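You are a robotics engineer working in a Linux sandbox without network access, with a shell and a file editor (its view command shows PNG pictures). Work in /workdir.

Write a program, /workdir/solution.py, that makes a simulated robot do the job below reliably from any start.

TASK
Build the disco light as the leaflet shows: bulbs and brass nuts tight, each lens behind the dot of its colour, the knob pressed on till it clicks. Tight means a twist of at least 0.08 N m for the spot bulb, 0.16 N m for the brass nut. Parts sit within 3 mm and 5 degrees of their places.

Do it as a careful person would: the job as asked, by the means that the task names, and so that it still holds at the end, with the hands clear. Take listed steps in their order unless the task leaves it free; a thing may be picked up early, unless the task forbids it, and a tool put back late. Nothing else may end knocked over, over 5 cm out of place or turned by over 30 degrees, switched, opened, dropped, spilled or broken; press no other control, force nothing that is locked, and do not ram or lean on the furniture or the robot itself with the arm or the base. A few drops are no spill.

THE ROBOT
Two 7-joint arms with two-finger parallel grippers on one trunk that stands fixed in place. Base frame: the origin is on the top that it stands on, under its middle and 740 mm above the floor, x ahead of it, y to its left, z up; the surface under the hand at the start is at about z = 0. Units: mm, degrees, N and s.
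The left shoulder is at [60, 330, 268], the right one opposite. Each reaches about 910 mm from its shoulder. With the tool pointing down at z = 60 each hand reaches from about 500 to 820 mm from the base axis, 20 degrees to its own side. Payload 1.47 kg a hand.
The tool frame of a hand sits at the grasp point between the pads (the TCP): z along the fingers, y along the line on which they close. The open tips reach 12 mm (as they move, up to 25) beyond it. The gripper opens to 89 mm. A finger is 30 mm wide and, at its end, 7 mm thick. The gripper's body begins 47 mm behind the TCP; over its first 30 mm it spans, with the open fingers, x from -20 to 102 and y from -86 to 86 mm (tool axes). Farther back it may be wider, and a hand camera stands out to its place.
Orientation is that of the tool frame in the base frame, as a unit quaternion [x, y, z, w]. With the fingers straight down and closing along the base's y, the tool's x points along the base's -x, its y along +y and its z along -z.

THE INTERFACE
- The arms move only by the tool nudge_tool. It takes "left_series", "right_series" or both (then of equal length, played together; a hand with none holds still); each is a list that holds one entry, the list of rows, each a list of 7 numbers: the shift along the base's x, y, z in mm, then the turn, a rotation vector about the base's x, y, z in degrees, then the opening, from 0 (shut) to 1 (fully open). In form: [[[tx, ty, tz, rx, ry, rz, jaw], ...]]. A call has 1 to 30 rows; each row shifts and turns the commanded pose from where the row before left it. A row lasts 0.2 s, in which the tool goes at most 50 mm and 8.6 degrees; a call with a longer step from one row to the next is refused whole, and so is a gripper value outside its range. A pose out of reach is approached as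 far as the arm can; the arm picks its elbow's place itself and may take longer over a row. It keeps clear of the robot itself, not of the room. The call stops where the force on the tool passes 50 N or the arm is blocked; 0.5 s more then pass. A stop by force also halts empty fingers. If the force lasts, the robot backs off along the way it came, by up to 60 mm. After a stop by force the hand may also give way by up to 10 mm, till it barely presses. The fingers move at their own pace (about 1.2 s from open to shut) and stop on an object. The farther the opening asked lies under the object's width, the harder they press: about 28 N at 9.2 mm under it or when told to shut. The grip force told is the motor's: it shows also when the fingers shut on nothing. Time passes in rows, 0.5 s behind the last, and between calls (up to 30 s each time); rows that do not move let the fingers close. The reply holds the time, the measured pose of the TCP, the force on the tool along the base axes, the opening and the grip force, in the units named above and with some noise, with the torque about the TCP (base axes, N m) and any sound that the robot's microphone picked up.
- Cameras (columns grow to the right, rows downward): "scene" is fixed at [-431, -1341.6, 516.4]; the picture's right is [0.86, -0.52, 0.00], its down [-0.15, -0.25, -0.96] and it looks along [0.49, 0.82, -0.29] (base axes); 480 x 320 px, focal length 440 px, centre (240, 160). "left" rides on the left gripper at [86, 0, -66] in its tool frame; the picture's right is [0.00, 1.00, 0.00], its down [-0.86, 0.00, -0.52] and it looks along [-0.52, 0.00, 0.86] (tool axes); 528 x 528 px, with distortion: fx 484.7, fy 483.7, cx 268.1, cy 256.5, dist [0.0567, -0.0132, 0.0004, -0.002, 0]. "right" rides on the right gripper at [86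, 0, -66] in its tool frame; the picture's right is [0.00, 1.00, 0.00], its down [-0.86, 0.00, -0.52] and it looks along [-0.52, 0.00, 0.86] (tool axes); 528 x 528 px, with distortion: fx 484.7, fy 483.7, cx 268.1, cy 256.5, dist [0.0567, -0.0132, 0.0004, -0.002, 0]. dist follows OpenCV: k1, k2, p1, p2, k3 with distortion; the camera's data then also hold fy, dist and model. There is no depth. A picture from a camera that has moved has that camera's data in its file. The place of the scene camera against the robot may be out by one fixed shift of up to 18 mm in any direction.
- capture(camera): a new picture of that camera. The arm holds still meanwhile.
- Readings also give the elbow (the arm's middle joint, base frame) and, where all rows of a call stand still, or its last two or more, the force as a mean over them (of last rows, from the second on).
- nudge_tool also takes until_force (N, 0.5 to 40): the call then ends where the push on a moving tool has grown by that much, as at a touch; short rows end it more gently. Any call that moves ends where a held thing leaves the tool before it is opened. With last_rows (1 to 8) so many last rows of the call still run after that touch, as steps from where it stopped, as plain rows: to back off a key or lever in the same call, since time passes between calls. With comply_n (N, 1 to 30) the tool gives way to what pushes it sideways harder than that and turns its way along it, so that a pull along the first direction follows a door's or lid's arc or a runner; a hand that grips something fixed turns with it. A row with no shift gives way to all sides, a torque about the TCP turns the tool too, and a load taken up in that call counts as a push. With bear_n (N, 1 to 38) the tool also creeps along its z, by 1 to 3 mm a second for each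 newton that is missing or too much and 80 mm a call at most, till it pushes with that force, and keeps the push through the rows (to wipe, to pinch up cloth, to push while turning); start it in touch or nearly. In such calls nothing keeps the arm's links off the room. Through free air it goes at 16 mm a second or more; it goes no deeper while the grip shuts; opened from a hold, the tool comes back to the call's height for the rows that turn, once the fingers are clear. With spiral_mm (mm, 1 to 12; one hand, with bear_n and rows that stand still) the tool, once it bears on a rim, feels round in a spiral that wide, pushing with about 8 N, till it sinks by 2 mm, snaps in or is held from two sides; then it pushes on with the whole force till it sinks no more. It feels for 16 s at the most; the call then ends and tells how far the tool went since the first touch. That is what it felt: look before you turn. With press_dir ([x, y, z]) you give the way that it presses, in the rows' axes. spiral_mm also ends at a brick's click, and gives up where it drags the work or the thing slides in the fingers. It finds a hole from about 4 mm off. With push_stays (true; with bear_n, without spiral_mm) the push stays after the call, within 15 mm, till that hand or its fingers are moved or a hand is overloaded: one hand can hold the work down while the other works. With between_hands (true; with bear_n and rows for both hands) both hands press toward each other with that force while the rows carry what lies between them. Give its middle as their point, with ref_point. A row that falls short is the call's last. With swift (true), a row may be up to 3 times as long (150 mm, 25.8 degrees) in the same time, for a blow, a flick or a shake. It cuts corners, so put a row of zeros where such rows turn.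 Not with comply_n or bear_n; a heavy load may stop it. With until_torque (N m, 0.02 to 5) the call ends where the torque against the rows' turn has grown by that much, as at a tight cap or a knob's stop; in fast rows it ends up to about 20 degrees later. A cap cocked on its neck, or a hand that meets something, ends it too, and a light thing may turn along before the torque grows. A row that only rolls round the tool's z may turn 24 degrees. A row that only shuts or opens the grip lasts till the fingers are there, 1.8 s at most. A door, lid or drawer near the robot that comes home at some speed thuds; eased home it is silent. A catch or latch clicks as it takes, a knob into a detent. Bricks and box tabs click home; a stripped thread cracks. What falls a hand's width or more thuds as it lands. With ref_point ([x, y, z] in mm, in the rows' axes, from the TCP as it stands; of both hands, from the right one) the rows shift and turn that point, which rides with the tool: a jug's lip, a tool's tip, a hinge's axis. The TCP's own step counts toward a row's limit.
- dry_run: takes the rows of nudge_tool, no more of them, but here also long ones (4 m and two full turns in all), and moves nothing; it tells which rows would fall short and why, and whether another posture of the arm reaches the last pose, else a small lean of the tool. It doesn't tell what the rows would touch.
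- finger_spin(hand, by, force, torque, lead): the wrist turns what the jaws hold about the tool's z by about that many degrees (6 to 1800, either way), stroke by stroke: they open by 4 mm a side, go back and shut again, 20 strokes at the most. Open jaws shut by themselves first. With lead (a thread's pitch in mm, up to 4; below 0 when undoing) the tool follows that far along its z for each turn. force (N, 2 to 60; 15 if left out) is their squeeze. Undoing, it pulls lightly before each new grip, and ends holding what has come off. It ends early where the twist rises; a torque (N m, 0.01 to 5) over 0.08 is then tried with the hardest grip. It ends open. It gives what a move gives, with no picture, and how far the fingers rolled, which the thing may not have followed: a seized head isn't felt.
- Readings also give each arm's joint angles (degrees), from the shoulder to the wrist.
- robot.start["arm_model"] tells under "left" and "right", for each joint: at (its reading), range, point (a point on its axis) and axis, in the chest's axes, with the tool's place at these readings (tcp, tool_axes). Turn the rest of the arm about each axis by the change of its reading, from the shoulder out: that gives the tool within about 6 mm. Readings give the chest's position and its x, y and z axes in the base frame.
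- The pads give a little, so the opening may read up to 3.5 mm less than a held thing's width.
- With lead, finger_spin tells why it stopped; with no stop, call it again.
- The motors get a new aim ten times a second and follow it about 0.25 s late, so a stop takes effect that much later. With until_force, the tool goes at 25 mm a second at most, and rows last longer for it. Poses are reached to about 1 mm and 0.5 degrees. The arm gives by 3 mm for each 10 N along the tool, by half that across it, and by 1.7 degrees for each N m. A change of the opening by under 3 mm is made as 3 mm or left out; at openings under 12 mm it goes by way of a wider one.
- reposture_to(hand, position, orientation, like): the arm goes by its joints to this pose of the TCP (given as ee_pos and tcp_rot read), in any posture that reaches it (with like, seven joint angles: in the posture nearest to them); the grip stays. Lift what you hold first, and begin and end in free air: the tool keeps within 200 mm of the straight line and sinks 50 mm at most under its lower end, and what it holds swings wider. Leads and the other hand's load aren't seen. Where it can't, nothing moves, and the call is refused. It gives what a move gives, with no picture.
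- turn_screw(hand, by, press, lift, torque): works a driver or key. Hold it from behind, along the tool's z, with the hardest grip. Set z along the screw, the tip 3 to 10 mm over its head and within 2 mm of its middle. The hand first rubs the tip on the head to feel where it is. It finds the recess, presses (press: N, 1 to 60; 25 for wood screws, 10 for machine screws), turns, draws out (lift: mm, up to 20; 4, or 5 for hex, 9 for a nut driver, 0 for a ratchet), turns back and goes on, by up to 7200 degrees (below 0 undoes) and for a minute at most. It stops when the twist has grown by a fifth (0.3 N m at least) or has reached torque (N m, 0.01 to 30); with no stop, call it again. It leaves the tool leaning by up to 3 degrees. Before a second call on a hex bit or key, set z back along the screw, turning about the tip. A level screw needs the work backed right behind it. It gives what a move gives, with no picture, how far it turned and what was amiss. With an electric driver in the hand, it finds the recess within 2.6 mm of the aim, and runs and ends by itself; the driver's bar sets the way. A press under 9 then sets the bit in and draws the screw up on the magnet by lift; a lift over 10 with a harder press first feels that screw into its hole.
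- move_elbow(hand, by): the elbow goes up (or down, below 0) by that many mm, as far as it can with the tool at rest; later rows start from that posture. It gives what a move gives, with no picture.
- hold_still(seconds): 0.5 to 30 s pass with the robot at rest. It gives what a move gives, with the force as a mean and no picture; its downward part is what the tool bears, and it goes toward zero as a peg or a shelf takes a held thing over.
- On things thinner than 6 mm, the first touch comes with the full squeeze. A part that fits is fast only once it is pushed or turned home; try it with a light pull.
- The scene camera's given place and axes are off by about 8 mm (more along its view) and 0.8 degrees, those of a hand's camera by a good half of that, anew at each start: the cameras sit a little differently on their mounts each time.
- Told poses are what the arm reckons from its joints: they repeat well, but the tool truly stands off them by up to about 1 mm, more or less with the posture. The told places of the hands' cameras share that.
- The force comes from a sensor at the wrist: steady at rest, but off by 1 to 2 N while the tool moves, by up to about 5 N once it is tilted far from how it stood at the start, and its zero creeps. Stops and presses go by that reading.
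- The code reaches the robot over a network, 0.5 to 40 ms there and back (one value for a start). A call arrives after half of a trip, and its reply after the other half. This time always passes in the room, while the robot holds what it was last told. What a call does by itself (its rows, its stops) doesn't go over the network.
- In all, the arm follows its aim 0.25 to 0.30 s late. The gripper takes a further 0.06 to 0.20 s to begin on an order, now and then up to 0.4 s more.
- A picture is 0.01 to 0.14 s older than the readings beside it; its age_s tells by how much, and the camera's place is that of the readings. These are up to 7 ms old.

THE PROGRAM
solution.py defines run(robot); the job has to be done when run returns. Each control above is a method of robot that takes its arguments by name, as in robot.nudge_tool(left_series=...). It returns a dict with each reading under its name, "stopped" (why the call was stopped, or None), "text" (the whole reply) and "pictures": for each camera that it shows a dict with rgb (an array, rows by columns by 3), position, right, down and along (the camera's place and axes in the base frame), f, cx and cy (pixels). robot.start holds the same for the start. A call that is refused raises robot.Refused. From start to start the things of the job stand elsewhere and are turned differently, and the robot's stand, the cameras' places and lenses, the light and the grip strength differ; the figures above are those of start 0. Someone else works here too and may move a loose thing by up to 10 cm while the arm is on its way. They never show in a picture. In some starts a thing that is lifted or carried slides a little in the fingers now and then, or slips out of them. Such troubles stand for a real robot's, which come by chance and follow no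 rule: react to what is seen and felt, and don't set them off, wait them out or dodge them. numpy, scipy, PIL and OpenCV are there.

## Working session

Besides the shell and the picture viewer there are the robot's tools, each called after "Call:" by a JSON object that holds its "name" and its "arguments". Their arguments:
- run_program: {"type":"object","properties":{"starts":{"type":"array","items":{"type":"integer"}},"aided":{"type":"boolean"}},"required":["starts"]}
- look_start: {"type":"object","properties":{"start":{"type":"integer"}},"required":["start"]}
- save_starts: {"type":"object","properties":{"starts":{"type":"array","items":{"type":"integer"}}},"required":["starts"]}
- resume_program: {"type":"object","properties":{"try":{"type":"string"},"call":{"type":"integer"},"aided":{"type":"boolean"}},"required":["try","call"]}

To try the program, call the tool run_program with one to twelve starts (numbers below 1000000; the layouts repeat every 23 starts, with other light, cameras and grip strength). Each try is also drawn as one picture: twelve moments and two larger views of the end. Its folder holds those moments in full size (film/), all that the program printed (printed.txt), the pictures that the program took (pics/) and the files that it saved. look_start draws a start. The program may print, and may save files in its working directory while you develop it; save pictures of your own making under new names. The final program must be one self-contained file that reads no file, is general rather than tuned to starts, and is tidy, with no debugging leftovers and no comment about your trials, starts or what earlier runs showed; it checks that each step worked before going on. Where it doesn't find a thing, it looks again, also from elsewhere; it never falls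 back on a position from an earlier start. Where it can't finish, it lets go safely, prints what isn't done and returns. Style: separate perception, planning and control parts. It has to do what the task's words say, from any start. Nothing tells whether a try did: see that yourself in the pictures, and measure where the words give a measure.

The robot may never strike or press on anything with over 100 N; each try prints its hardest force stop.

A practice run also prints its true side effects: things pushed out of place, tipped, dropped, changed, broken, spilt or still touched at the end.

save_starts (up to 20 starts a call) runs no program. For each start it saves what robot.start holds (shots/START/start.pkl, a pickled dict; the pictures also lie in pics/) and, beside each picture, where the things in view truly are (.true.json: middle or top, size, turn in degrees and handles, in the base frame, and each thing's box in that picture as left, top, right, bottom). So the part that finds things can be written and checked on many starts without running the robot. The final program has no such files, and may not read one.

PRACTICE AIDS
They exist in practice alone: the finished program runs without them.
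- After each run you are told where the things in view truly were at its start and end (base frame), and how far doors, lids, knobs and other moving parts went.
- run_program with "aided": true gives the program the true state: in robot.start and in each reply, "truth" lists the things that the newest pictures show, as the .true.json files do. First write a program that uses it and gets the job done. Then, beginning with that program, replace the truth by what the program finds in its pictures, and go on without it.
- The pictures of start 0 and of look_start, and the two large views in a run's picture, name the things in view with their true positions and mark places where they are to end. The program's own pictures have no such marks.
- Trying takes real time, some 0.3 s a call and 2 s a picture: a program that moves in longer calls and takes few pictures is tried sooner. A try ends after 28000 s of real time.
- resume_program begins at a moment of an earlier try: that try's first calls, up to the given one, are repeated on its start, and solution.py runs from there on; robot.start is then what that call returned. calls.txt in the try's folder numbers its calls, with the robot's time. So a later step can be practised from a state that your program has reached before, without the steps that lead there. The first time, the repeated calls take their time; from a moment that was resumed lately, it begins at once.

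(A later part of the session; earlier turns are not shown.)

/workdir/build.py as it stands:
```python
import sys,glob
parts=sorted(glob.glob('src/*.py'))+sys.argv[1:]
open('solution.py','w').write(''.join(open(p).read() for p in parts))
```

```bash
cd /workdir && cat src/d_kin.py
```

```text
# ======================================================================================
# Planning
# ======================================================================================


class Kinematics:
    """One arm's joints, from the robot's own arm model. Postures keep the elbow on top."""

    JOINT_MARGIN = np.array([10, 25, 10, 0.8, 10, 10, 12])
    STRAIGHTEST_ELBOW = 28.0

    def __init__(self, model, chest):
        self.reading = np.array(model['at'], float)
        self.range = np.array(model['range'], float)
        self.points = np.array(model['point'], float) + chest
        self.axes = np.array(model['axis'], float)
        self.axes /= np.linalg.norm(self.axes, axis=1, keepdims=True)
        self.tool = Pose(np.array(model['tcp']) + chest,
                         Rotation.from_matrix(np.array(model['tool_axes']).T).as_matrix())

    def chain(self, joints):
        """The tool's pose, and a point and the direction of each joint axis."""
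        moved, points, axes = Pose(np.zeros(3)), [], []
        for point, axis, angle in zip(self.points, self.axes, joints - self.reading):
            points.append(moved(point))
            axes.append(moved.axes @ axis)
            about = turn(axis * angle)
            moved = moved * Pose(point - about @ point, about)
        return moved * self.tool, np.array(points), np.array(axes)

    def tool_pose(self, joints):
        return self.chain(joints)[0]

    def posture(self, pose):
        """Joint angles that reach the pose with room to spare, or None."""
        swing = bearing(pose([0, 0, -245]) - self.points[0]) * np.sign(self.axes[0, 2])
        joints = np.array([swing, -10, 0, 125, 0, 70, 0], float)
        wrong = self.tool_pose(joints).axes.T @ pose.axes
        roll = np.degrees(np.arctan2(wrong[1, 0] - wrong[0, 1], wrong[0, 0] + wrong[1, 1]))
        joints[6] = roll * np.sign(self.axes[6] @ self.tool.axes[:, 2])
        for _ in range(30):
            tool, points, axes = self.chain(joints)
            error = np.r_[(pose.place - tool.place) / 300, np.radians(turn_vector(pose.axes @ tool.axes.T))]
            jacobian = np.r_[np.cross(axes, tool.place - points).T / 300, axes.T]
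            inverse = jacobian.T @ np.linalg.inv(jacobian @ jacobian.T + 1e-4 * np.eye(6))
            untwist = -np.radians(joints) * (0, 0, 0.7, 0, 0.2, 0, 0)
            step = np.degrees(inverse @ (error - jacobian @ untwist) + untwist)
            joints += step * min(1.0, 25 / max(np.abs(step).max(), 1e-9))
            if np.abs(step).max() < 0.1:
                break
        joints[6] = wrapped(joints[6])
        inside = np.minimum(joints - self.range[:, 0], self.range[:, 1] - joints) > self.JOINT_MARGIN
        if np.abs(error).max() < 3e-3 and inside.all() and joints[3] > self.STRAIGHTEST_ELBOW:
            return joints
        return None


# ---- Where to look from ----

ABOVE_ALL = 400.0  # a height at which the hands pass over everything on the bench
LEFT_PARKED = Pose(LEFT_COLUMN + yawed(10) @ (180, 0, 430), tool_axes(190))
RIGHT_PARKED = Pose(COLUMN + yawed(-85) @ (330, 0, ABOVE_ALL), tool_axes(95))


def camera_pose(target, distance, heading, steepness):
    """Tool pose whose camera looks at target along heading, that steeply downward."""
    axes = tool_axes(heading, 58.92 - steepness)
    eye = np.asarray(target, float) - distance * axes @ CAMERA_MOUNT.axes[:, 2]
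    return Pose(eye - axes @ CAMERA_MOUNT.place, axes)


def survey_poses(shift=0):
    """Poses whose pictures together cover the bench within reach."""
    near = [(swing + shift, 250, 500, 72) for swing in (-85, -50, -15, 20, 55, 90)]
    far = [(swing + shift, 520, 500, 86) for swing in (65, 35, 5, -25, -55)]
    return [camera_pose(COLUMN + yawed(swing) @ (radius, 0, 0), distance, swing + 180, steepness)
            for swing, radius, distance, steepness in near + far]


def over(spot, height, roll=0):
    """Fingers down over the spot, or as near to it as the arm comfortably gets."""
    swing = bearing(spot - COLUMN)
    radius = np.clip(flat_distance(spot, COLUMN), 250, 570)
    return Pose(COLUMN + yawed(swing) @ (radius, 0, height), tool_axes(swing + 180 + roll))


def calibration_poses(case):
    return ([over(case((along, 0, 0)), 320, roll) for along, roll in ((-80, -110), (80, 0), (-40, 110))]
            + [over(case.place, 215, roll) for roll in (120, 40, -40, -120)])


# ---- Keeping clear ----

@dataclass
class Solid:
    """An obstacle: a box with these half sizes, widened by a radius round its z and by a skin all round."""
    pose: Pose
    half: tuple
    radius: float = 0.0
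    skin: float = 0.0

    def distance(self, points):
        x, y, cap = (np.abs((points - self.pose.place) @ self.pose.axes) - self.half).T
        side = np.hypot(np.maximum(x, 0), np.maximum(y, 0)) + np.minimum(np.maximum(x, y), 0) - self.radius
        return np.hypot(np.maximum(side, 0), np.maximum(cap, 0)) + np.minimum(np.maximum(side, cap), 0) - self.skin


class Wall:
    """What stands behind the bench: about square to the leaflet, and beyond all of the bench's top that shows."""

    def __init__(self, leaflet, top):
        self.normals = np.array([yawed(skew) @ leaflet.axes[:, 1] for skew in range(-25, 26, 5)]).T
        self.reaches = (top @ self.normals).max(axis=0)

    def distance(self, points):
        return (self.reaches - points @ self.normals).min(axis=1)


def pillar(place, radius, top, bottom=-50.0):
    return Solid(Pose((*place[:2], (top + bottom) / 2)), (0, 0, (top - bottom) / 2), radius)


BENCH_AND_ROBOT = [
    Solid(Pose((0, 0, -100)), (2000, 2000, 100)),
    pillar((0, 0), 50, 80), Solid(Pose((-30, 0, 90)), (96, 29, 12)),
    Solid(Pose((-22, 0, 100), turn((0, -13, 0))) * Pose((0, 0, 350)), (24, 17, 350), 12),
    Solid(Pose(COLUMN + (17, 0, 64.5)), (0, 0, 9.5), skin=67),  # the room that the robot keeps round its arm's foot
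    Solid(Pose(COLUMN + (7, 0, 176.5)), (0, 0, 123.5), skin=64),
    Solid(Pose(LEFT_COLUMN + 400 * UP, yawed(LEFT_PARKED.yaw)), (0, 62, 200), 87),
    pillar(LEFT_PARKED.place, 115, 700, LEFT_PARKED.place[2] - 25),
    *(pillar(column, radius, top) for column in (COLUMN, LEFT_COLUMN) for radius, top in ((48, 160), (65, 14)))]
LOOSE_THINGS = Solid(Pose((0, 0, 0)), (2000, 2000, 80))  # the layer in which they stand, wherever they are moved to


def part_solids(part):
    solids = []
    for piece in part.kind.shape.pieces:
        middle, half = (piece.max(axis=0) + piece.min(axis=0)) / 2, np.ptp(piece, axis=0) / 2
        radius = half[0] * (part.kind is not PLATE)
        solids.append(Solid(part.pose * Pose(middle), half - (radius, radius, 0), radius))
    return solids


def obstacles(bench, but=None):
    """Everything that the working hand has to keep clear of, but for one loose part or the part on one seat."""
    solids = BENCH_AND_ROBOT + [pillar(hole, 36, 26) for hole in bench.bulb_holes]
    if bench.leaflet:
        solids.append(Solid(bench.leaflet * Pose((0, 0, 0), turn((-27, 0, 0))) * Pose((0, 48, 150)), (214, 52, 152)))
        solids.append(Wall(bench.leaflet, bench.top))
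    if bench.case:
        solids.append(Solid(bench.case, (155, 65, CASE_TOP)))
        solids += [pillar(bench.case((x, LAMP_Y, 0)), 23, 64) for x in LAMP_X]
        solids += [pillar(bench.case((x, LAMP_Y, 0)), radius, top)
                   for x in POST_X for radius, top in ((6, 129), (3, 147))]
        solids += [solid for part in bench.parts(but) for solid in part_solids(part)]
    return solids


def surface(pieces, spacing):
    """Points about that far apart on the faces of convex pieces."""
    points = []
    for piece in pieces:
        for a, b, c in piece[ConvexHull(piece).simplices]:
            count = int(max(np.linalg.norm([a - b, b - c, c - a], axis=1)) / spacing) + 1
            u, v = np.dstack(np.meshgrid(*[np.linspace(0, 1, count + 1)] * 2)).reshape(-1, 2).T
            points.append((a + np.outer(u, b - a) + np.outer(v, c - a))[u + v < 1.001])
    points = np.vstack(points)
    _, kept = np.unique(np.round(points / spacing), axis=0, return_index=True)
    return np.vstack([points[kept], *(piece for piece in pieces if len(piece) <= 12)])


@lru_cache(maxsize=None)
def hand_surface(opening):
    return np.vstack([surface(finger_pieces(opening), 6), surface(BODY_PIECES, 14)])


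@lru_cache(maxsize=None)
def part_surface(kind):
    return surface(kind.shape.pieces, 8)


def tool_points(opening, held=None):
    """The surface of the hand and of the part that it holds, in the tool's frame."""
    hand = hand_surface(round(opening))
    return np.vstack([hand, held.pose(part_surface(held.kind))]) if held else hand


def clearances(solids, points, poses):
    """How near the points of the tool come to each solid over these poses."""
    placed = np.vstack([pose(points) for pose in poses])
    return np.array([solid.distance(placed).min() for solid in solids])


def backed(pose, distance):
    return pose.changed((0, 0, -distance, 0, 0, 0))


def detours(start, goal):
    """Poses high over the bench by way of which the hand may get round something."""
    swings = [bearing(end.place - COLUMN) for end in (start, goal)]
    rolls = [wrapped(end.yaw - swing) for end, swing in zip((start, goal), swings)] + [-80, 80]
    for height, radius, share, roll in itertools.product((280, ABOVE_ALL), (210, 300), (0.5, 0.9, 0.1), rolls):
        swing = swings[0] + share * (swings[1] - swings[0])
        yield Pose(COLUMN + yawed(swing) @ (radius, 0, height), tool_axes(swing + 180 + roll))


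def route(kinematics, start, joints, goal, points, solids):
    """The lowest clear way by the joints, from behind start to behind goal: pairs of pose and posture."""
    room = np.minimum(25, np.minimum(*(clearances(solids, points, [end]) for end in (start, goal))) - 3)

    def is_free(*poses):
        return (clearances(solids, points, poses) > room).all()

    def is_open(first, last):
        postures = np.linspace(first[1], last[1], int(np.abs(last[1] - first[1]).max() / 3) + 4)[1:-1]
        return is_free(*map(kinematics.tool_pose, postures))

    def stages(poses):
        return [(pose, posture) for pose in poses if (posture := kinematics.posture(pose)) is not None]

    def behind(end):
        return stages(itertools.takewhile(is_free, (backed(end, rise) for rise in range(40, 241, 40))))

    firsts, lasts = [(start, joints)] + behind(start), stages([goal]) + behind(goal)
    for i, j in sorted(np.ndindex(len(firsts), len(lasts)), key=lambda pair: sum(pair) + max(pair)):
        if is_open(firsts[i], lasts[j]):
            return [firsts[i], lasts[j]]
    for via in stages(filter(is_free, detours(start, goal))):
        first, last = (next((end for end in ends if is_open(end, via)), None) for ends in (firsts, lasts))
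        if first and last:
            return [first, via, last]
    return None


# ---- Where the hand works ----

FINGER_GAP = 5.0  # between an open finger and the part
HOVER = 85.0  # how far back the hand looks and travels
SPIN_START, SPIN_STROKE = -80.0, 170.0  # the wrist's angles while it screws


def open_for(kind):
    return kind.width + 2 * FINGER_GAP


def grip_frame(kind, lean=0.0, offset=0.0):
    """The tool in the frame of the part that it holds. A leaning hand grips with its pads' low corners."""
    along = np.clip(0.6 * lean, -11, 11)
    axes = tool_axes(0, lean)
    height = kind.grip + (15 - abs(along)) * abs(np.sin(np.radians(lean)))
    return Pose((offset, 0, height) - axes @ (along, 0, tip_depth(kind.width)), axes)


def press_frame(kind, lean):
    """The tool in the frame of a part on whose top its shut finger tips stand."""
    axes = tool_axes(0, lean)
    return Pose(kind.size[2] * UP - axes @ (14 * np.sign(lean), 0, tip_depth(0)), axes)


def turning_frames(kind, tilt):
    """Ways to take a part that lies at this tilt and to set it down again: nearer to upright, or else as it is.

    Each is a cost, the opening, the tool in the part's frame, and the part over the spot where it is let go.
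    """
    points = np.vstack(kind.shape.pieces)
    ways = [*itertools.product((90, 72), (-20, -30, -40, -50), (0,)),
            *itertools.product((0,), (0, 20, -20, 35, -35, 50, -50), (0, 90))]
    for (swing, lean, heading), side in itertools.product(ways, (0, 180)):
        tilts = tilt, max(tilt - swing, min(tilt, 74) * (kind is BULB))
        lying, turned = (Pose((0, 0, 0), attitude(each, 0)) for each in tilts)
        lying, turned = (pose.raised(-pose(points)[:, 2].min()) for pose in (lying, turned))
        turned = turned.shifted(-turned(kind.middle) * (1, 1, 0))
        axes = lying.axes.T @ tool_axes(heading, lean) @ yawed(side)
        across = points @ axes[:, 1]
        width, frames = min(np.ptp(across), FULL_OPENING - 2 * FINGER_GAP), []
        for depth, along, share in itertools.product((16, 10, 6, 4, 2), (0, 4, -4, 8, -8, 11, -11), (0, 0.27, -0.27)):
            aside = share * np.ptp(kind.widest)
            spot = (kind.widest.mean() + aside) * UP
            grip = Pose(spot - axes @ (along, spot @ axes[:, 1] - across.min() - width / 2, tip_depth(width) - depth), axes)
            short, fall = (max(1.2 - (pose * grip)(tool_points(width))[:, 2].min(), 0) for pose in (lying, turned))
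            if not short and fall < 6:
                cost = 0.3 * (turned.tilt + abs(along) + abs(aside) + heading) + 60 / depth + 4 * fall + 70 * (not swing)
                frames.append((cost, width + 2 * FINGER_GAP, grip, turned.raised(fall)))
        yield from sorted(frames, key=itemgetter(0))[:1]


def grip_rise(kind):
    """How far the fingers have to rise from their grip to be clear of the part."""
    return max(kind.size[2] - kind.grip + 8, 30)


@dataclass(eq=False)
class Station:
    """Where the hand works on a part, and the way down to there: from hover by above to low."""
    base: Pose  # of the part
    grip: Pose  # the tool in the part's frame
    opening: float
    rise: float
    slanted: bool = False  # the last stretch goes along the fingers, not straight down
    part: Part = None  # the loose one that is taken there
    spin: float = 0.0  # of the grip round the part's axis
    cost: float = 0.0
    sequel: 'Station' = None  # where the part is to go from here

    @property
    def low(self):
        return self.base * spun(self.spin) * self.grip

    @property
    def above(self):
        low = self.low
        return backed(low, -self.rise / low.axes[2, 2]) if self.slanted else low.raised(self.rise)

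    @property
    def hover(self):
        return backed(self.above, HOVER)


class Planner:
    """Chooses stations and routes for the working hand among the things that are known."""

    def __init__(self, bench, kinematics):
        self.bench, self.kinematics = bench, kinematics
        self.shunned = []  # poses of the tool that the arm has set out for in vain

    def route(self, start, joints, goal, opening, held=None, but=None):
        solids = obstacles(self.bench, but) + [LOOSE_THINGS]
        return route(self.kinematics, start, joints, goal, tool_points(opening, held), solids)

    def poses_round(self, spot):
        """Poses from which the camera sees the spot closely, from as many sides as the arm manages."""
        solids = obstacles(self.bench) + [LOOSE_THINGS, pillar(spot, 60, spot[2] + 40)]
        sides = [[camera_pose(spot, distance, bearing(COLUMN - spot) + side, steepness)
                  for distance in (250, 310, 380) for steepness in (52, 64, 78, 90)] for side in range(-150, 180, 60)]
        poses = [next((pose for pose in side if clearances(solids, tool_points(FULL_OPENING), [pose]).min() > 20
                       and self.kinematics.posture(pose) is not None), None) for side in sides]
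        return [pose for pose in poses if pose]

    def cost(self, station, solids, screwed=0.0):
        """How awkward the station is, if the hand is to screw that far down there; None if it cannot be done."""
        low = station.low
        askew = abs(low.axes[2, 1])
        if low.axes[2, 2] > -0.4 or askew > 0.35:
            return None
        poses = [low, station.above, station.hover]
        if screwed:
            poses += [low.changed((0, 0, screwed, 0, 0, roll)) for roll in np.linspace(0, SPIN_STROKE, 8)]
        postures = []
        for pose in poses[:4] + poses[4:][-1:]:
            postures.append(self.kinematics.posture(pose))
            if postures[-1] is None:
                return None
        if screwed and postures[0][6] > 0:
            return None
        near = [solid for solid in solids if solid.distance(low.place[None])[0] < 300]
        room = clearances(near, tool_points(station.opening), poses)
        if room.min() < 1.0:
            return None
        wrist = abs(postures[0][6] - SPIN_START * bool(screwed))
        folded = max(max(posture[3] for posture in postures) - 175, 0)
        shunned = sum(np.exp(-np.linalg.norm(turn_vector(pose.axes @ low.axes.T)) / 20)
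                      for pose in self.shunned if np.linalg.norm(pose.place - low.place) < 25)
        cramped = (0.1 * np.maximum(14 - room, 0) ** 2 + 2 * np.maximum(5 - room, 0) ** 2).sum()
        return float(cramped + (wrist / 50) ** 2 + folded ** 2 + 100 * (askew + shunned))

    def options(self, kind, station, but=None, **cost_options):
        """The station at those spins at which it can be done, the easiest first."""
        solids = obstacles(self.bench, but)
        spins = [replace(station, spin=spin) for spin in kind.turns]
        return sorted((replace(each, cost=each.cost + cost) for each in spins
                       if (cost := self.cost(each, solids, **cost_options)) is not None), key=attrgetter('cost'))

    def for_placing(self, seat, grip):
        kind = seat.kind
        base = self.bench.case * seat.pose(kind.seated)
        return self.options(kind, Station(base, grip, open_for(kind), kind.depth + 8))

    def for_pressing(self, seat):
        kind, base = seat.kind, self.bench.case * self.bench.fitted[seat]
        stations = [Station(base, press_frame(kind, lean), 0, 10, cost=0.4 * abs(lean)) for lean in (0, 15, -15, 30, -30)]
        return sorted((each for station in stations for each in self.options(kind, station, seat)),
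                      key=attrgetter('cost'))

    def for_screwing(self, seat):
        kind, pose = seat.kind, self.bench.fitted[seat]
        station = Station(self.bench.case * pose, grip_frame(kind), open_for(kind) + 8, grip_rise(kind))
        return self.options(kind, station, seat, screwed=max(pose.place[2] - kind.home, 1))

    def passable(self, picks):
        """Those of the easiest stations at loose parts from which there is a clear way on to their sequels."""
        return (pick for pick in sorted(picks, key=lambda pick: pick.cost + pick.sequel.cost)[:12]
                if self.route(pick.hover, self.kinematics.posture(pick.hover), pick.sequel.hover, pick.opening,
                              Part(pick.part.kind, pick.grip.inverse()), pick.part))

    def for_taking(self, seat):
        """Stations at the loose parts from which one can be put on the seat."""
        kind, picks = seat.kind, []
        for lean, offset, lift in kind.grips:
            cost = 0.4 * abs(lean) + 45 * abs(offset) / kind.size[0] + 20 * lift
            if any(pick.cost + pick.sequel.cost < cost for pick in picks):
                continue
            grip = grip_frame(kind, lean, offset).raised(lift)
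            for place in self.for_placing(seat, grip)[:1]:
                for part in filter(attrgetter('is_ready'), self.bench.stock(kind)):
                    station = Station(part.pose, grip, open_for(kind), grip_rise(kind), kind is not BULB, part,
                                      cost=cost, sequel=place)
                    picks += self.options(kind, station, part)[:4]
        return self.passable(picks)

    def for_turning(self, part):
        """Stations at a part from which it can be set down on a bare spot, nearer to upright if it has fallen."""
        kind, picks = part.kind, []
        spots = sorted(self.bench.bare, key=lambda spot: flat_distance(spot, part.middle)
                       + 3 * abs(flat_distance(spot, COLUMN) - 380))[:8]
        for cost, opening, grip, turned in sorted(turning_frames(kind, part.pose.tilt), key=itemgetter(0)):
            if any(pick.cost + pick.sequel.cost < cost for pick in picks):
                break
            takes = self.options(kind, Station(part.pose, grip, opening, 45, True, part, cost=cost), part)[:3]
            places = (self.options(kind, Station(Pose(spot), turned * grip, opening, 30, True), part) for spot in spots)
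            for place in next(filter(None, places), [])[:1] if takes else []:
                picks += [replace(take, sequel=place) for take in takes]
        return self.passable(picks)
```

```bash
cd /workdir && cat src/e_control.py src/f_job.py
```

```text
# ======================================================================================
# Control
# ======================================================================================

SQUEEZE = 11.0  # how far under a part's width the fingers are sent
TOUCH = 5.0  # the push that counts as a touch
STILL = np.zeros(6)


class Setback(Exception):
    """A step did not work out."""


class Refusal(Setback):
    """The robot would not make a move."""


def need(success, trouble):
    if not success:
        raise Setback(trouble)
    return success


def row_between(start, end):
    return np.r_[end.place - start.place, turn_vector(end.axes @ start.axes.T)]


class Arm:
    """Moves one arm and its fingers, and keeps what the robot last told of them."""

    def __init__(self, robot, hand):
        self.robot, self.hand = robot, hand
        self.reply = robot.start
        self.kinematics = Kinematics(robot.start['arm_model'][hand], np.array(robot.start['chest position']))
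        self.aim = self.pose
        self.opening = FULL_OPENING
        self.held = None  # the part in the fingers, with its pose in the tool's frame
        self.way_out = []  # (direction, height) of the stretches that lead back into free air, the last one first
        self.sounds = ''

    def reading(self, name):
        return self.reply[f'{self.hand}_{name}']

    @property
    def pose(self):
        return Pose(self.reading('ee_pos'), Rotation.from_quat(self.reading('tcp_rot')).as_matrix())

    @property
    def joints(self):
        return np.array(self.reading('joint angles'), float)

    @property
    def width(self):
        return float(self.reading('gripper_width'))

    def _ask(self, control, **arguments):
        try:
            return getattr(self.robot, control)(**arguments)
        except self.robot.Refused as refusal:
            raise Refusal(f'the robot refused a move: {refusal}') from refusal

    def _act(self, control, aim=None, **arguments):
        """Run a control; gives why it was stopped. Rows count from the aim, which the readings scatter round."""
        self.reply = self._ask(control, **arguments)
        self.sounds += str(self.reply.get('heard') or '')
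        stopped = str(self.reply['stopped'] or '')
        if aim and not stopped and np.linalg.norm(aim.place - self.pose.place) > 6:
            stopped = 'the arm fell short'
        self.aim = between(aim, self.pose, 0.3) if aim and not stopped else self.pose
        if self.held and (self.width < self.opening + SQUEEZE - 4 or 'left the tool' in stopped):
            kind, self.held = self.held.kind, None
            raise Setback(f'the {kind.name} slipped out of the fingers')
        return stopped

    def _series(self, rows):
        return {f'{self.hand}_series': [[[*map(float, row), self.opening / FULL_OPENING] for row in rows]]}

    def _glide(self, target, step, **options):
        start, whole = self.aim, row_between(self.aim, target)
        count = int(np.ceil(max(np.linalg.norm(whole[:3]) / step, np.linalg.norm(whole[3:]) / 7)))
        for done in range(0, count if np.abs(whole).max() > 0.25 else 0, 30):
            rows = min(30, count - done)
            aim = between(start, target, (done + rows) / count)
            if stopped := self._act('nudge_tool', aim, **self._series([whole / count] * rows), **options):
                return stopped
        return ''

    def reaches(self, poses):
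        """Whether the robot reckons that the tool can go straight from pose to pose."""
        rows = [row_between(*pair) for pair in zip([self.aim, *poses], poses)]
        return 'fall short' not in self._ask('dry_run', **self._series(rows))['text']

    def move(self, target):
        """Go straight to the target, through free air."""
        need(not self._glide(target, 30), 'the hand was stopped on its way')

    def feel(self, target, step=2.0):
        """Go gently toward the target; True at a touch."""
        stopped = self._glide(target, step, until_force=TOUCH)
        need(not stopped or 'force' in stopped, 'the hand was stopped on its way')
        return bool(stopped)

    def descend(self, start, end, step=5.0):
        """Feel the way down from start to end, and note the way back; True at a touch."""
        self.move(start)
        self.way_out.append((start.place - end.place, start.place[2]))
        return self.feel(end, step)

    def withdraw(self, keep=0):
        """Go back the way that the hand came down, but for its first `keep` stretches."""
        while len(self.way_out) > keep:
            direction, height = self.way_out[-1]
            self.move(self.aim.shifted(direction * max(height - self.aim.place[2], 0) / direction[2]))
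            self.way_out.pop()

    def _reposture(self, pose, joints):
        return self._act('reposture_to', pose, hand=self.hand, position=pose.place.tolist(), like=joints.tolist(),
                         orientation=Rotation.from_matrix(pose.axes).as_quat().tolist())

    def swing(self, goal, joints):
        """Go by the joints, in short legs. A leg that the robot finds no way for is gone in straight pieces."""
        postures = np.linspace(self.joints, joints, int(abs(joints[0] - self.joints[0]) / 50) + 2)
        for pose, start, end in zip([*map(self.kinematics.tool_pose, postures[1:-1]), goal], postures, postures[1:]):
            try:
                stopped = self._reposture(pose, end)
            except Refusal:
                for piece in [*map(self.kinematics.tool_pose, np.linspace(start, end, 7)[1:-1]), pose]:
                    self.move(piece)
                continue
            if stopped:
                self._reposture(self.kinematics.tool_pose(start), start)
                raise Setback('the arm was stopped on its way')

    def open_to(self, opening):
        self.held, self.opening = None, float(np.clip(opening, 0, FULL_OPENING))
        self._act('nudge_tool', self.aim, **self._series([STILL]))

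    def clasp(self, width):
        """Shut the fingers on a part of this width; False if they do not meet one."""
        self.open_to(width - SQUEEZE)
        return abs(self.width - width) < 3

    def press(self, force):
        """Push straight down for a while, then ease off."""
        self._act('nudge_tool', **self._series([STILL] * 15), bear_n=force, press_dir=[0, 0, -1])
        self._act('nudge_tool', **self._series([np.r_[UP * 0.2 * force, 0, 0, 0]] * 2))

    def seek_hole(self, radius):
        """Press down what the fingers hold and feel round with it till it sinks."""
        self._act('nudge_tool', **self._series([STILL] * 5), bear_n=10, spiral_mm=radius, press_dir=[0, 0, -1])

    def screw(self, kind, degrees):
        """Screw the part that stands between the fingers; gives how far they rolled and whether it came tight."""
        stopped = self._act('finger_spin', hand=self.hand, by=degrees, force=15, torque=kind.torque, lead=kind.pitch)
        rolled = self.reply.get('fingers rolled', 0)
        self.open_to(open_for(kind))
        slipping = rolled < degrees / 2 and re.search(r'slip, at about ([\d.]+)', stopped)
        return rolled, 'rose to the torque' in stopped or bool(slipping) and float(slipping[1]) > 0.8 * kind.torque

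    def picture(self):
        return self._ask('capture', camera=self.hand)['pictures'][self.hand]


# ======================================================================================
# The job
# ======================================================================================

ATTEMPTS = 6  # at one step
SUSPECTS = 4  # that are looked at closely for one missing part
SCREW_RUN = 720  # degrees after which the arm takes up its posture afresh


class Builder:
    """Does the leaflet's steps with the right arm; the left one only gets out of the way."""

    def __init__(self, robot):
        self.arm, self.left_arm = Arm(robot, 'right'), Arm(robot, 'left')
        self.camera, self.bench = Camera(), Bench()
        self.planner = Planner(self.bench, self.arm.kinematics)
        self.todo = seats_in_order(LENS_COLOURS)
        self.survey_shifts = itertools.cycle((0, 7, -7, 4, -4))
        self.origin = None  # the station at which the held part was taken
        self.rolled = Counter()  # how far the part on each seat has been screwed

    # ---- Getting about and looking ----

    def way_to(self, goal):
        arm = self.arm
        return self.planner.route(arm.aim, arm.joints, goal, arm.width, arm.held)

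    def travel(self, goal):
        arm = self.arm
        arm.withdraw()
        way = need(self.way_to(goal), 'there is no clear way')
        arm.move(way[0][0])
        for stage in way[1:]:
            arm.swing(*stage)
        arm.move(goal)

    def go_over(self, options):
        """Travel to the easiest of the stations that options() lists. It is shunned from now on, unless it is left."""
        for _ in range(ATTEMPTS):
            station = need(next((each for each in options() if self.way_to(each.hover)), None),
                           'the hand cannot get there')
            self.planner.shunned.append(station.low)
            self.travel(station.hover)
            if self.arm.reaches([station.above, station.low]):
                return station
        raise Setback('the arm does not reach there')

    def leave(self):
        """Go back up from a station at which the work has gone well."""
        self.planner.shunned.pop()
        self.arm.withdraw()

    def look(self):
        return View(self.arm.picture(), self.arm.pose.place, self.arm.width, self.camera)

    def look_from(self, poses):
        views = []
        for pose in filter(self.way_to, poses):
            self.travel(pose)
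            if self.arm.opening < FULL_OPENING:
                self.arm.open_to(FULL_OPENING)
            views.append(self.look())
        return views

    def make_room(self):
        for arm in (self.arm, self.left_arm):
            arm.move(Pose((*arm.aim.place[:2], ABOVE_ALL), arm.aim.axes))
        self.left_arm.swing(LEFT_PARKED, self.left_arm.kinematics.posture(LEFT_PARKED))

    def survey(self):
        """Look over the whole bench: for the case, the leaflet, the seat in work and the loose parts."""
        bench, camera = self.bench, self.camera
        views = need(self.look_from(survey_poses(next(self.survey_shifts))), 'the hand cannot get about')
        if not camera.is_calibrated:
            camera.learn_colour(views)
        need(bench.find_case(views), 'the case is not to be seen')
        bench.top, bench.bare = bare_spots(views, 15), bare_spots(views, 70)
        bench.find_leaflet(views)
        need(bench.leaflet, 'the leaflet is not to be seen')
        if camera.is_calibrated:
            bench.check_seat(views, self.todo[0])
            bench.check_stock(views)
        else:
            views += self.look_from(calibration_poses(bench.case))
            bench.case = calibrate(camera, views, bench.case)
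            need(camera.is_calibrated, 'the case does not look as it should')
            self.todo = seats_in_order(bench.dot_colours(views))
            bench.take_stock(views, [seat.kind for seat in self.todo])
        for kind, count in Counter(seat.kind for seat in self.todo if seat not in bench.fitted).items():
            suspects = bench.suspects(views, kind)[:SUSPECTS] if len(bench.stock(kind)) < count else []
            for rough in suspects:
                if len(bench.stock(kind)) < count:
                    self.inspect(kind, rough, views)

    def inspect(self, kind, rough, far_views=()):
        """Look from all sides at what may be a part that has been moved or has fallen."""
        views = self.look_from(self.planner.poses_round(rough.place))
        self.bench.identify([*views, *far_views] if len(views) < 4 or kind is PLATE else views, kind, rough)

    # ---- Moving a part ----

    def fetch(self, kind, options):
        arm, bench = self.arm, self.bench
        arm.open_to(open_for(kind))
        station = self.go_over(options)
        part = station.part
        if station.opening != arm.opening:
            arm.open_to(station.opening)
        for stretch in (attrgetter('hover', 'above'), attrgetter('above', 'low')):
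            need(bench.track_part(self.look(), part), f'the {kind.name} is not where it was')
            station.base = part.pose
            need(not arm.descend(*stretch(station)), f'the hand met something on its way to the {kind.name}')
        need(arm.clasp(station.opening - 2 * FINGER_GAP), f'the fingers missed the {kind.name}')
        bench.loose.remove(part)
        self.origin = station
        arm.held = Part(kind, station.grip.inverse())
        arm.held.pose = first_hold(self.look(), arm.held)
        self.leave()

    def lay_down(self, station):
        """Lower the held part till it bears, and let go; gives the pose of its middle."""
        arm = self.arm
        self.travel(station.hover)
        if not arm.descend(station.hover, station.above):
            arm.descend(station.above, station.low.raised(-8), step=2)
        middle = arm.pose * arm.held.pose * Pose(arm.held.kind.middle)
        arm.open_to(station.opening)
        arm.withdraw()
        return middle

    def make_ready(self, seat):
        """Turn a fallen part over, or bring one out into the open, till one grip can take it to the seat."""
        kind = seat.kind
        for _ in range(ATTEMPTS):
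            parts = need(self.bench.stock(kind), f'the {kind.name} is not to be seen')
            if any(self.planner.for_taking(seat)):
                return
            need(kind.is_round, f'the {kind.name} is out of reach')
            self.fetch(kind, lambda: self.planner.for_turning(parts[0]))
            self.inspect(kind, self.lay_down(self.origin.sequel))
        raise Setback(f'the {kind.name} cannot be stood up')

    def aim_again(self, seat, station):
        """Correct the station by a picture of the held part and the case; False if the case is not there."""
        view, held = self.look(), self.arm.held
        held.pose = present_hold(view, held) or held.pose
        is_there = self.bench.track_case(view, seat, held)
        station.base, station.grip = self.bench.case * seat.pose(seat.kind.seated), held.pose.inverse()
        return is_there

    def set_down(self, station, spiral=3):
        """Lower the held part by feel; True if it comes to bear at the height where it belongs."""
        arm = self.arm

        def is_down():
            return -4 < (arm.pose * arm.held.pose).place[2] - station.base.place[2] < arm.held.kind.slack

        touched = arm.descend(station.above, station.low.raised(-5), step=2)
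        if touched and not is_down():
            arm.seek_hole(spiral)
        return touched and is_down()

    def put_on(self, seat):
        arm, kind = self.arm, seat.kind
        station = self.go_over(lambda: self.planner.for_placing(seat, arm.held.pose.inverse()))
        need(self.aim_again(seat, station), 'the case is not where it was')
        need(not arm.descend(station.hover, station.above), f'the {kind.name} met something over the case')
        for spiral in (3, 5, 7):
            self.aim_again(seat, station)
            if self.set_down(station, spiral):
                break
            arm.withdraw(1)
        else:
            raise Setback(f'the {kind.name} does not go on')
        self.bench.fitted[seat], self.rolled[seat] = seat.pose(kind.seated), 0
        arm.open_to(open_for(kind))
        self.leave()

    # ---- Making it fast ----

    def press_home(self, seat):
        arm = self.arm
        arm.open_to(0)
        station = self.go_over(lambda: self.planner.for_pressing(seat))
        need(not arm.descend(station.hover, station.above)
             and arm.descend(station.above, station.low.raised(-6), step=2), 'the fingers missed the knob')
        for force in (20, 30):
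            if 'snap' not in arm.sounds:
                arm.press(force)
        need('snap' in arm.sounds, 'the knob did not click')
        self.leave()

    def screw_down(self, seat):
        arm, kind = self.arm, seat.kind
        due, tight = 360 * (kind.seated - kind.home) / kind.pitch, False
        while not tight:
            need(self.rolled[seat] < 2 * due, f'the {kind.name} does not come tight')
            self.bench.fitted[seat] = seat.pose(np.interp(self.rolled[seat], (0, due), (kind.seated, kind.home)))
            arm.open_to(open_for(kind))
            station = self.go_over(lambda: self.planner.for_screwing(seat))
            need(not arm.descend(station.hover, station.above) and not arm.descend(station.above, station.low),
                 f'the hand met something on its way to the {kind.name}')
            rolled, tight = arm.screw(kind, SCREW_RUN)
            self.rolled[seat] += rolled
            need(rolled or tight, f'the {kind.name} cannot be turned')
            self.leave()
        need(self.rolled[seat] > 0.7 * due, f'the {kind.name} sticks before it is down')

    # ---- All together ----

    def fit_part(self, seat):
        bench, kind = self.bench, seat.kind
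        is_new = seat not in bench.fitted
        if is_new:
            self.make_ready(seat)
            self.fetch(kind, lambda: self.planner.for_taking(seat))
            self.put_on(seat)
        if kind is KNOB:
            self.press_home(seat)
        if kind.torque:
            self.screw_down(seat)
        bench.fitted[seat] = seat.pose(kind.home)
        need(not is_new or bench.shows_on(self.look(), seat), f'the {kind.name} does not show in its place')

    def free_hand(self):
        arm = self.arm
        if arm.held:
            self.lay_down(self.origin)
        elif arm.width > arm.opening + 2:
            arm.open_to(arm.width + 2 * FINGER_GAP)
        arm.withdraw()

    def build(self):
        """Work through the seats. After a setback the hand is freed and the bench is surveyed afresh."""
        self.make_room()
        setbacks = 0
        while self.todo:
            try:
                self.free_hand()
                self.survey()
                while self.todo:
                    self.fit_part(self.todo[0])
                    del self.todo[0]
                    setbacks = 0
            except Setback:
                setbacks += 1
                if setbacks == ATTEMPTS:
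                    raise

    def stand_down(self):
        self.free_hand()
        self.travel(RIGHT_PARKED)


def run(robot):
    builder = Builder(robot)
    for step in (builder.build, builder.stand_down):
        try:
            step()
        except Setback as setback:
            print('Stopped:', setback)
    if builder.todo:
        print('Not done:', ', '.join(seat.kind.name for seat in builder.todo))
```

```bash
cd /workdir && python3 build.py && wc -l solution.py && awk 'length>120{print FILENAME": "FNR": "length}' src/*.py; cat dev_drop.py dev_drop2.py dev_log.py; cat ed.py
```

```text
1726 solution.py
src/c_see.py: 511: 121
src/d_kin.py: 280: 124
src/d_kin.py: 283: 121
src/d_kin.py: 381: 122

# ---- dev: forced drops ----
import random
DROP={'phase':None}
def _plan_drop(force=False,p=0.6):
    DROP['phase']=None; DROP['skip']=0
    if force or random.random()<p:
        DROP['phase'],DROP['skip']=random.choices([('fetch>withdraw',0),('fetch>withdraw',1),('put_on>go_over>travel>swing',0),('put_on>go_over>travel>swing',1),('put_on>descend>feel',0),('put_on>set_down>descend>feel',0)],[0,25,55,15,5,0])[0]
_act0=Arm._act
def _act(self,control,aim=None,**kw):
    ph=DROP['phase']
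    if ph and self.held and aim is not None:
        st=_stack().replace('_build>','')
        if 'swing' in ph and st.startswith('put_on>descend'): ph=DROP['phase']='put_on>descend>feel'; DROP['skip']=0
        if st.startswith(ph):
            if DROP['skip']: DROP['skip']-=1
            else:
                DROP['phase']=None; f=random.random(); jaw=self.opening; wide=self.held.kind.width+4
                if control=='reposture_to':
                    q0=self.joints; q1=np.array(kw['like']); K=self.kinematics
                    mid=K.tool_pose(q0+f*0.8*(q1-q0)); nxt=K.tool_pose(q0+min(f*0.8+0.3,1)*(q1-q0))
                    self.reply=self.robot.reposture_to(hand='right',position=mid.place.tolist(),orientation=Rotation.from_matrix(mid.axes).as_quat().tolist(),like=(q0+f*0.8*(q1-q0)).tolist())
                    d=nxt.place-mid.place; d*=min(1,100/np.linalg.norm(d)); d[2]=max(d[2],0)
                    rows=[[*map(float,d/3),0,0,0,wide/89]]*3
                else:
                    mid=between(self.aim,aim,f*0.9); n=4
                    rows=[[*map(float,row_between(self.aim,mid)/n),jaw/89]]*n+[[0,0,0,0,0,0,wide/89]]
                self.reply=self.robot.nudge_tool(right_series=[rows])
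                print(f'DROP {self.held.kind.name} {self.robot.n}')
                up=[0,0,15,0,0,0,wide/89]
                self.reply=self.robot.nudge_tool(right_series=[[up,up,up]])
                self.aim=self.pose; self.opening=wide; kind,self.held=self.held.kind,None
                raise Setback(f'the {kind.name} slipped out of the fingers')
    return _act0(self,control,aim,**kw)
Arm._act=_act
_fit1=Builder.fit_part; CHOSEN={}
def _fit_part(self,seat):
    if not CHOSEN:
        random.seed(time.time()+self.arm.robot.start['right_joint angles'][0])
        CHOSEN.update({s:False for s in self.todo})
        for s in [random.choice(self.todo[-2:])]+random.sample(self.todo[:-2],2): CHOSEN[s]=True
    if CHOSEN[seat]: CHOSEN[seat]=False; _plan_drop(force=True)
    return _fit1(self,seat)
Builder.fit_part=_fit_part
_build0=Builder.build
def _build(self):
    while self.todo:
        try: _build0(self)
        except Setback:
            seat=self.todo.pop(0); print('GIVEUP',seat.kind.name); DROP['phase']=None
            if seat.kind is BARREL: self.todo=[s for s in self.todo if not ('lens' in s.kind.name and s.x==seat.x)]
            if seat.kind is PLATE: self.todo=[]
            if self.todo:
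                try: self.free_hand()
                except Setback: return
Builder.build=_build


# ---- dev logging ----
import pickle, time, traceback, sys
np.set_printoptions(precision=2,suppress=True,linewidth=200)
LOG=[]; CALLS=[]; BUILDER=[None]
TRUE_NAME={'knob':'speed knob','bulb':'spot bulb','barrel':'lamp barrel','nut':'brass nut'}
def _stack():
    return '>'.join(f.name for f in traceback.extract_stack() if f.filename==__file__ and f.name not in('_fit_part','fit_part','_init','need','run','_run','build','_stack','_watch','call','_rows','_look','_act','_ask','_glide','_go','<lambda>','<genexpr>','<listcomp>','picture'))
class Spy:
    def __init__(s,r): s.r=r; s.start=r.start; s.Refused=r.Refused; s.n=0; s.truth=None
    def __getattr__(s,name):
        def call(**kw):
            try: rep=getattr(s.r,name)(**kw)
            except s.r.Refused as e:
                s.n+=1; CALLS.append(f'{s.n} {name} {_stack()} REFUSED {e} {kw}'); raise
            s.n+=1
            if name=='capture':
                s.truth=rep.get('truth'); CALLS.append(f'{s.n} capture {_stack()}')
            elif name=='dry_run':
                CALLS.append(f'{s.n} dry {_stack()} {rep["text"][:200]}')
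                if 'fall short' in rep['text']: print('!',CALLS[-1])
            else:
                h='left' if kw.get('hand')=='left' or 'left_series' in kw else 'right'
                ex={k:v for k,v in rep.items() if k in('heard','fingers rolled','strokes')}
                CALLS.append(f"{s.n} t={rep['t']} {name[:5]} {_stack()} p={rep[h+'_ee_pos']} F={rep[h+'_ft_force']} w={rep[h+'_gripper_width']} g={rep[h+'_grasp_force']} q={np.round(rep[h+'_joint angles']).astype(int).tolist()} {ex or ''} {rep['stopped'] or ''}")
                if (rep['stopped'] and 'changed by as much' not in rep['stopped'] and 'rose to the torque' not in rep['stopped'] and 'it sank and bears' not in rep['stopped']) or (rep.get('heard') and rep.get('heard') not in('snap','thud')):
                    if 'left the tool' not in (rep['stopped'] or ''): print('!',s.n,_stack()[-30:],(rep['stopped'] or '').replace('(right hand)','')[:90],rep.get('heard') or '')
            return rep
        return call
_look0=Builder.look
def _look(self):
    v=_look0(self); b=self.bench; BUILDER[0]=self
    P=lambda p: None if p is None else (p.place,p.axes)
    v.n=self.arm.robot.n
    LOG.append(dict(n=v.n,tag=_stack(),p=self.arm.pose.place,R=self.arm.pose.axes,w=self.arm.width,truth=self.arm.robot.truth,mount=P(self.camera.mount),colour=self.camera.bench_colour,
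        holes=b.bulb_holes,case=P(b.case),leaflet=P(b.leaflet),held=self.arm.held and (self.arm.held.kind.name,P(self.arm.held.pose)),seat=self.todo and (self.todo[0].kind.name,self.todo[0].x,self.todo[0].y),loose=[(p.kind.name,P(p.pose)) for p in b.loose],fitted=[(s.kind.name,s.x,s.y,P(p)) for s,p in b.fitted.items()]))
    _watch(self,v)
    return v
_SEEN=set()
def _watch(self,v):
    T=self.arm.robot.truth or []; b=self.bench
    def near(part,pose):
        c=pose((0,0,part.kind.size[2]/2)); ts=[t for t in T if t['name']==TRUE_NAME.get(part.kind.name,part.kind.name)]
        return c,min(ts,key=lambda t:np.linalg.norm(np.array(t['centre'])-c),default=None)
    if self.arm.held:
        pose=self.arm.pose*self.arm.held.pose; c,t=near(self.arm.held,pose)
        if t:
            d=self.arm.pose.axes.T@(np.array(t['centre'])-c)
            CALLS.append(f'     held off {d} tilt {t["tilt"]} vs {pose.tilt:.0f}')
            if np.abs(d).max()>2.2 or 2.5<abs(t['tilt']-pose.tilt)<177: print(f'   HELD {v.n} off {np.round(d,1)} tilt {t["tilt"]} vs {pose.tilt:.0f}')
    if b.case and self.camera.is_calibrated:
        for t in T:
            if t['name']=='disco light case':
                d=np.array(t['centre'])[:2]-b.case.place[:2]
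                if np.abs(d).max()>2.5: print(f'   CASE off {d} call {v.n}')
    for t in T:
        key=(t['name'],*[round(x/8) for x in t['centre']])
        if not _SEEN or not b.loose: continue
        if t['name'] in [TRUE_NAME.get(p.kind.name,p.kind.name) for p in b.loose] and key not in _SEEN:
            _SEEN.add(key)
            known=b.parts()+([Part(self.arm.held.kind,self.arm.pose*self.arm.held.pose)] if self.arm.held else [])
            dist=min(np.linalg.norm(p.pose((0,0,p.kind.size[2]/2))-t['centre']) for p in known if TRUE_NAME.get(p.kind.name,p.kind.name)==t['name'])
            if dist>6 and t['centre'][2]<55: print(f'   ASTRAY {t["name"]} {t["centre"]} tilt {t["tilt"]} by {dist:.0f} call {v.n}')
    _SEEN.add(0)
Builder.look=_look
_fit0=Builder.fit_part
def _fit_part(self,seat):
    CALLS.append(f'-- {seat.kind.name} x={seat.x} call {self.arm.robot.n} t={self.arm.reply["t"]} cpu={time.process_time():.0f}')
    return _fit0(self,seat)
Builder.fit_part=_fit_part
_go0=Builder.go_over
def _go(self,options):
    g=_go0(self,options); lean=np.degrees(np.arctan2(g.grip.axes[0,2],-g.grip.axes[2,2]))
    CALLS.append(f'     station {g.base.place} lean {lean:.0f} spin {g.spin} cost {g.cost:.0f}')
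    if g.cost>110: print('   hard',self.todo[0].kind.name,round(g.cost))
    return g
Builder.go_over=_go
_hold0=present_hold
def present_hold(view,held):
    p=_hold0(view,held); d=None if p is None else row_between(Pose((0,0,0)),held.pose.inverse()*p)
    CALLS.append(f'     hold {d}')
    if d is None or np.abs(d).max()>1.5: print(f'   hold {held.kind.name} {view.n} {d if d is None else np.round(d[[0,2,4]],1)}')
    return p
_init0=Setback.__init__
def _init(self,*a):
    _init0(self,*a); CALLS.append(f'   SETBACK {a} {_stack()} call {BUILDER[0] and BUILDER[0].arm.robot.n}'); print('SB',a[0][:45],BUILDER[0] and BUILDER[0].arm.robot.n)
Setback.__init__=_init
_run=run
def run(robot):
    try: _run(Spy(robot))
    finally:
        print('end cpu',round(time.process_time()),'pictures',len(LOG))
        pickle.dump(LOG,open('log.pkl','wb')); open('spy.txt','w').write('\n'.join(CALLS)+'\n')
_ident0=Bench.identify
def _identify(self,views,kind,rough):
    n=len(self.loose); _ident0(self,views,kind,rough); msg=f'   inspect {kind.name} {np.round(rough.place)} {len(views)} views: '
    if len(self.loose)>n:
        p=self.loose[-1]; c=p.pose(UP*kind.size[2]/2); ts=[t for l in LOG[-len(views):] for t in l['truth'] or [] if t['name']==TRUE_NAME.get(kind.name,kind.name)]
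        t=min(ts,key=lambda t:np.linalg.norm(t['centre']-c),default=None)
        msg+=f'z {c[2]:.0f} tilt {p.pose.tilt:.0f}'+(f' ({t["tilt"]}) off {np.linalg.norm(t["centre"]-c):.1f}' if t else '')
    else: msg+='nothing'
    CALLS.append(msg); print(msg)
Bench.identify=_identify
def sub(path, old, new, count=1):
    path='/workdir/'+path
    s=open(path).read()
    assert old in s, (path, old)
    open(path,'w').write(s.replace(old,new,count))
def cut(path, start, end, new):
    """replace from start (inclusive) to end (exclusive)"""
    path='/workdir/'+path
    s=open(path).read(); i=s.index(start); j=s.index(end,i) if end else len(s)
    open(path,'w').write(s[:i]+new+s[j:])
```

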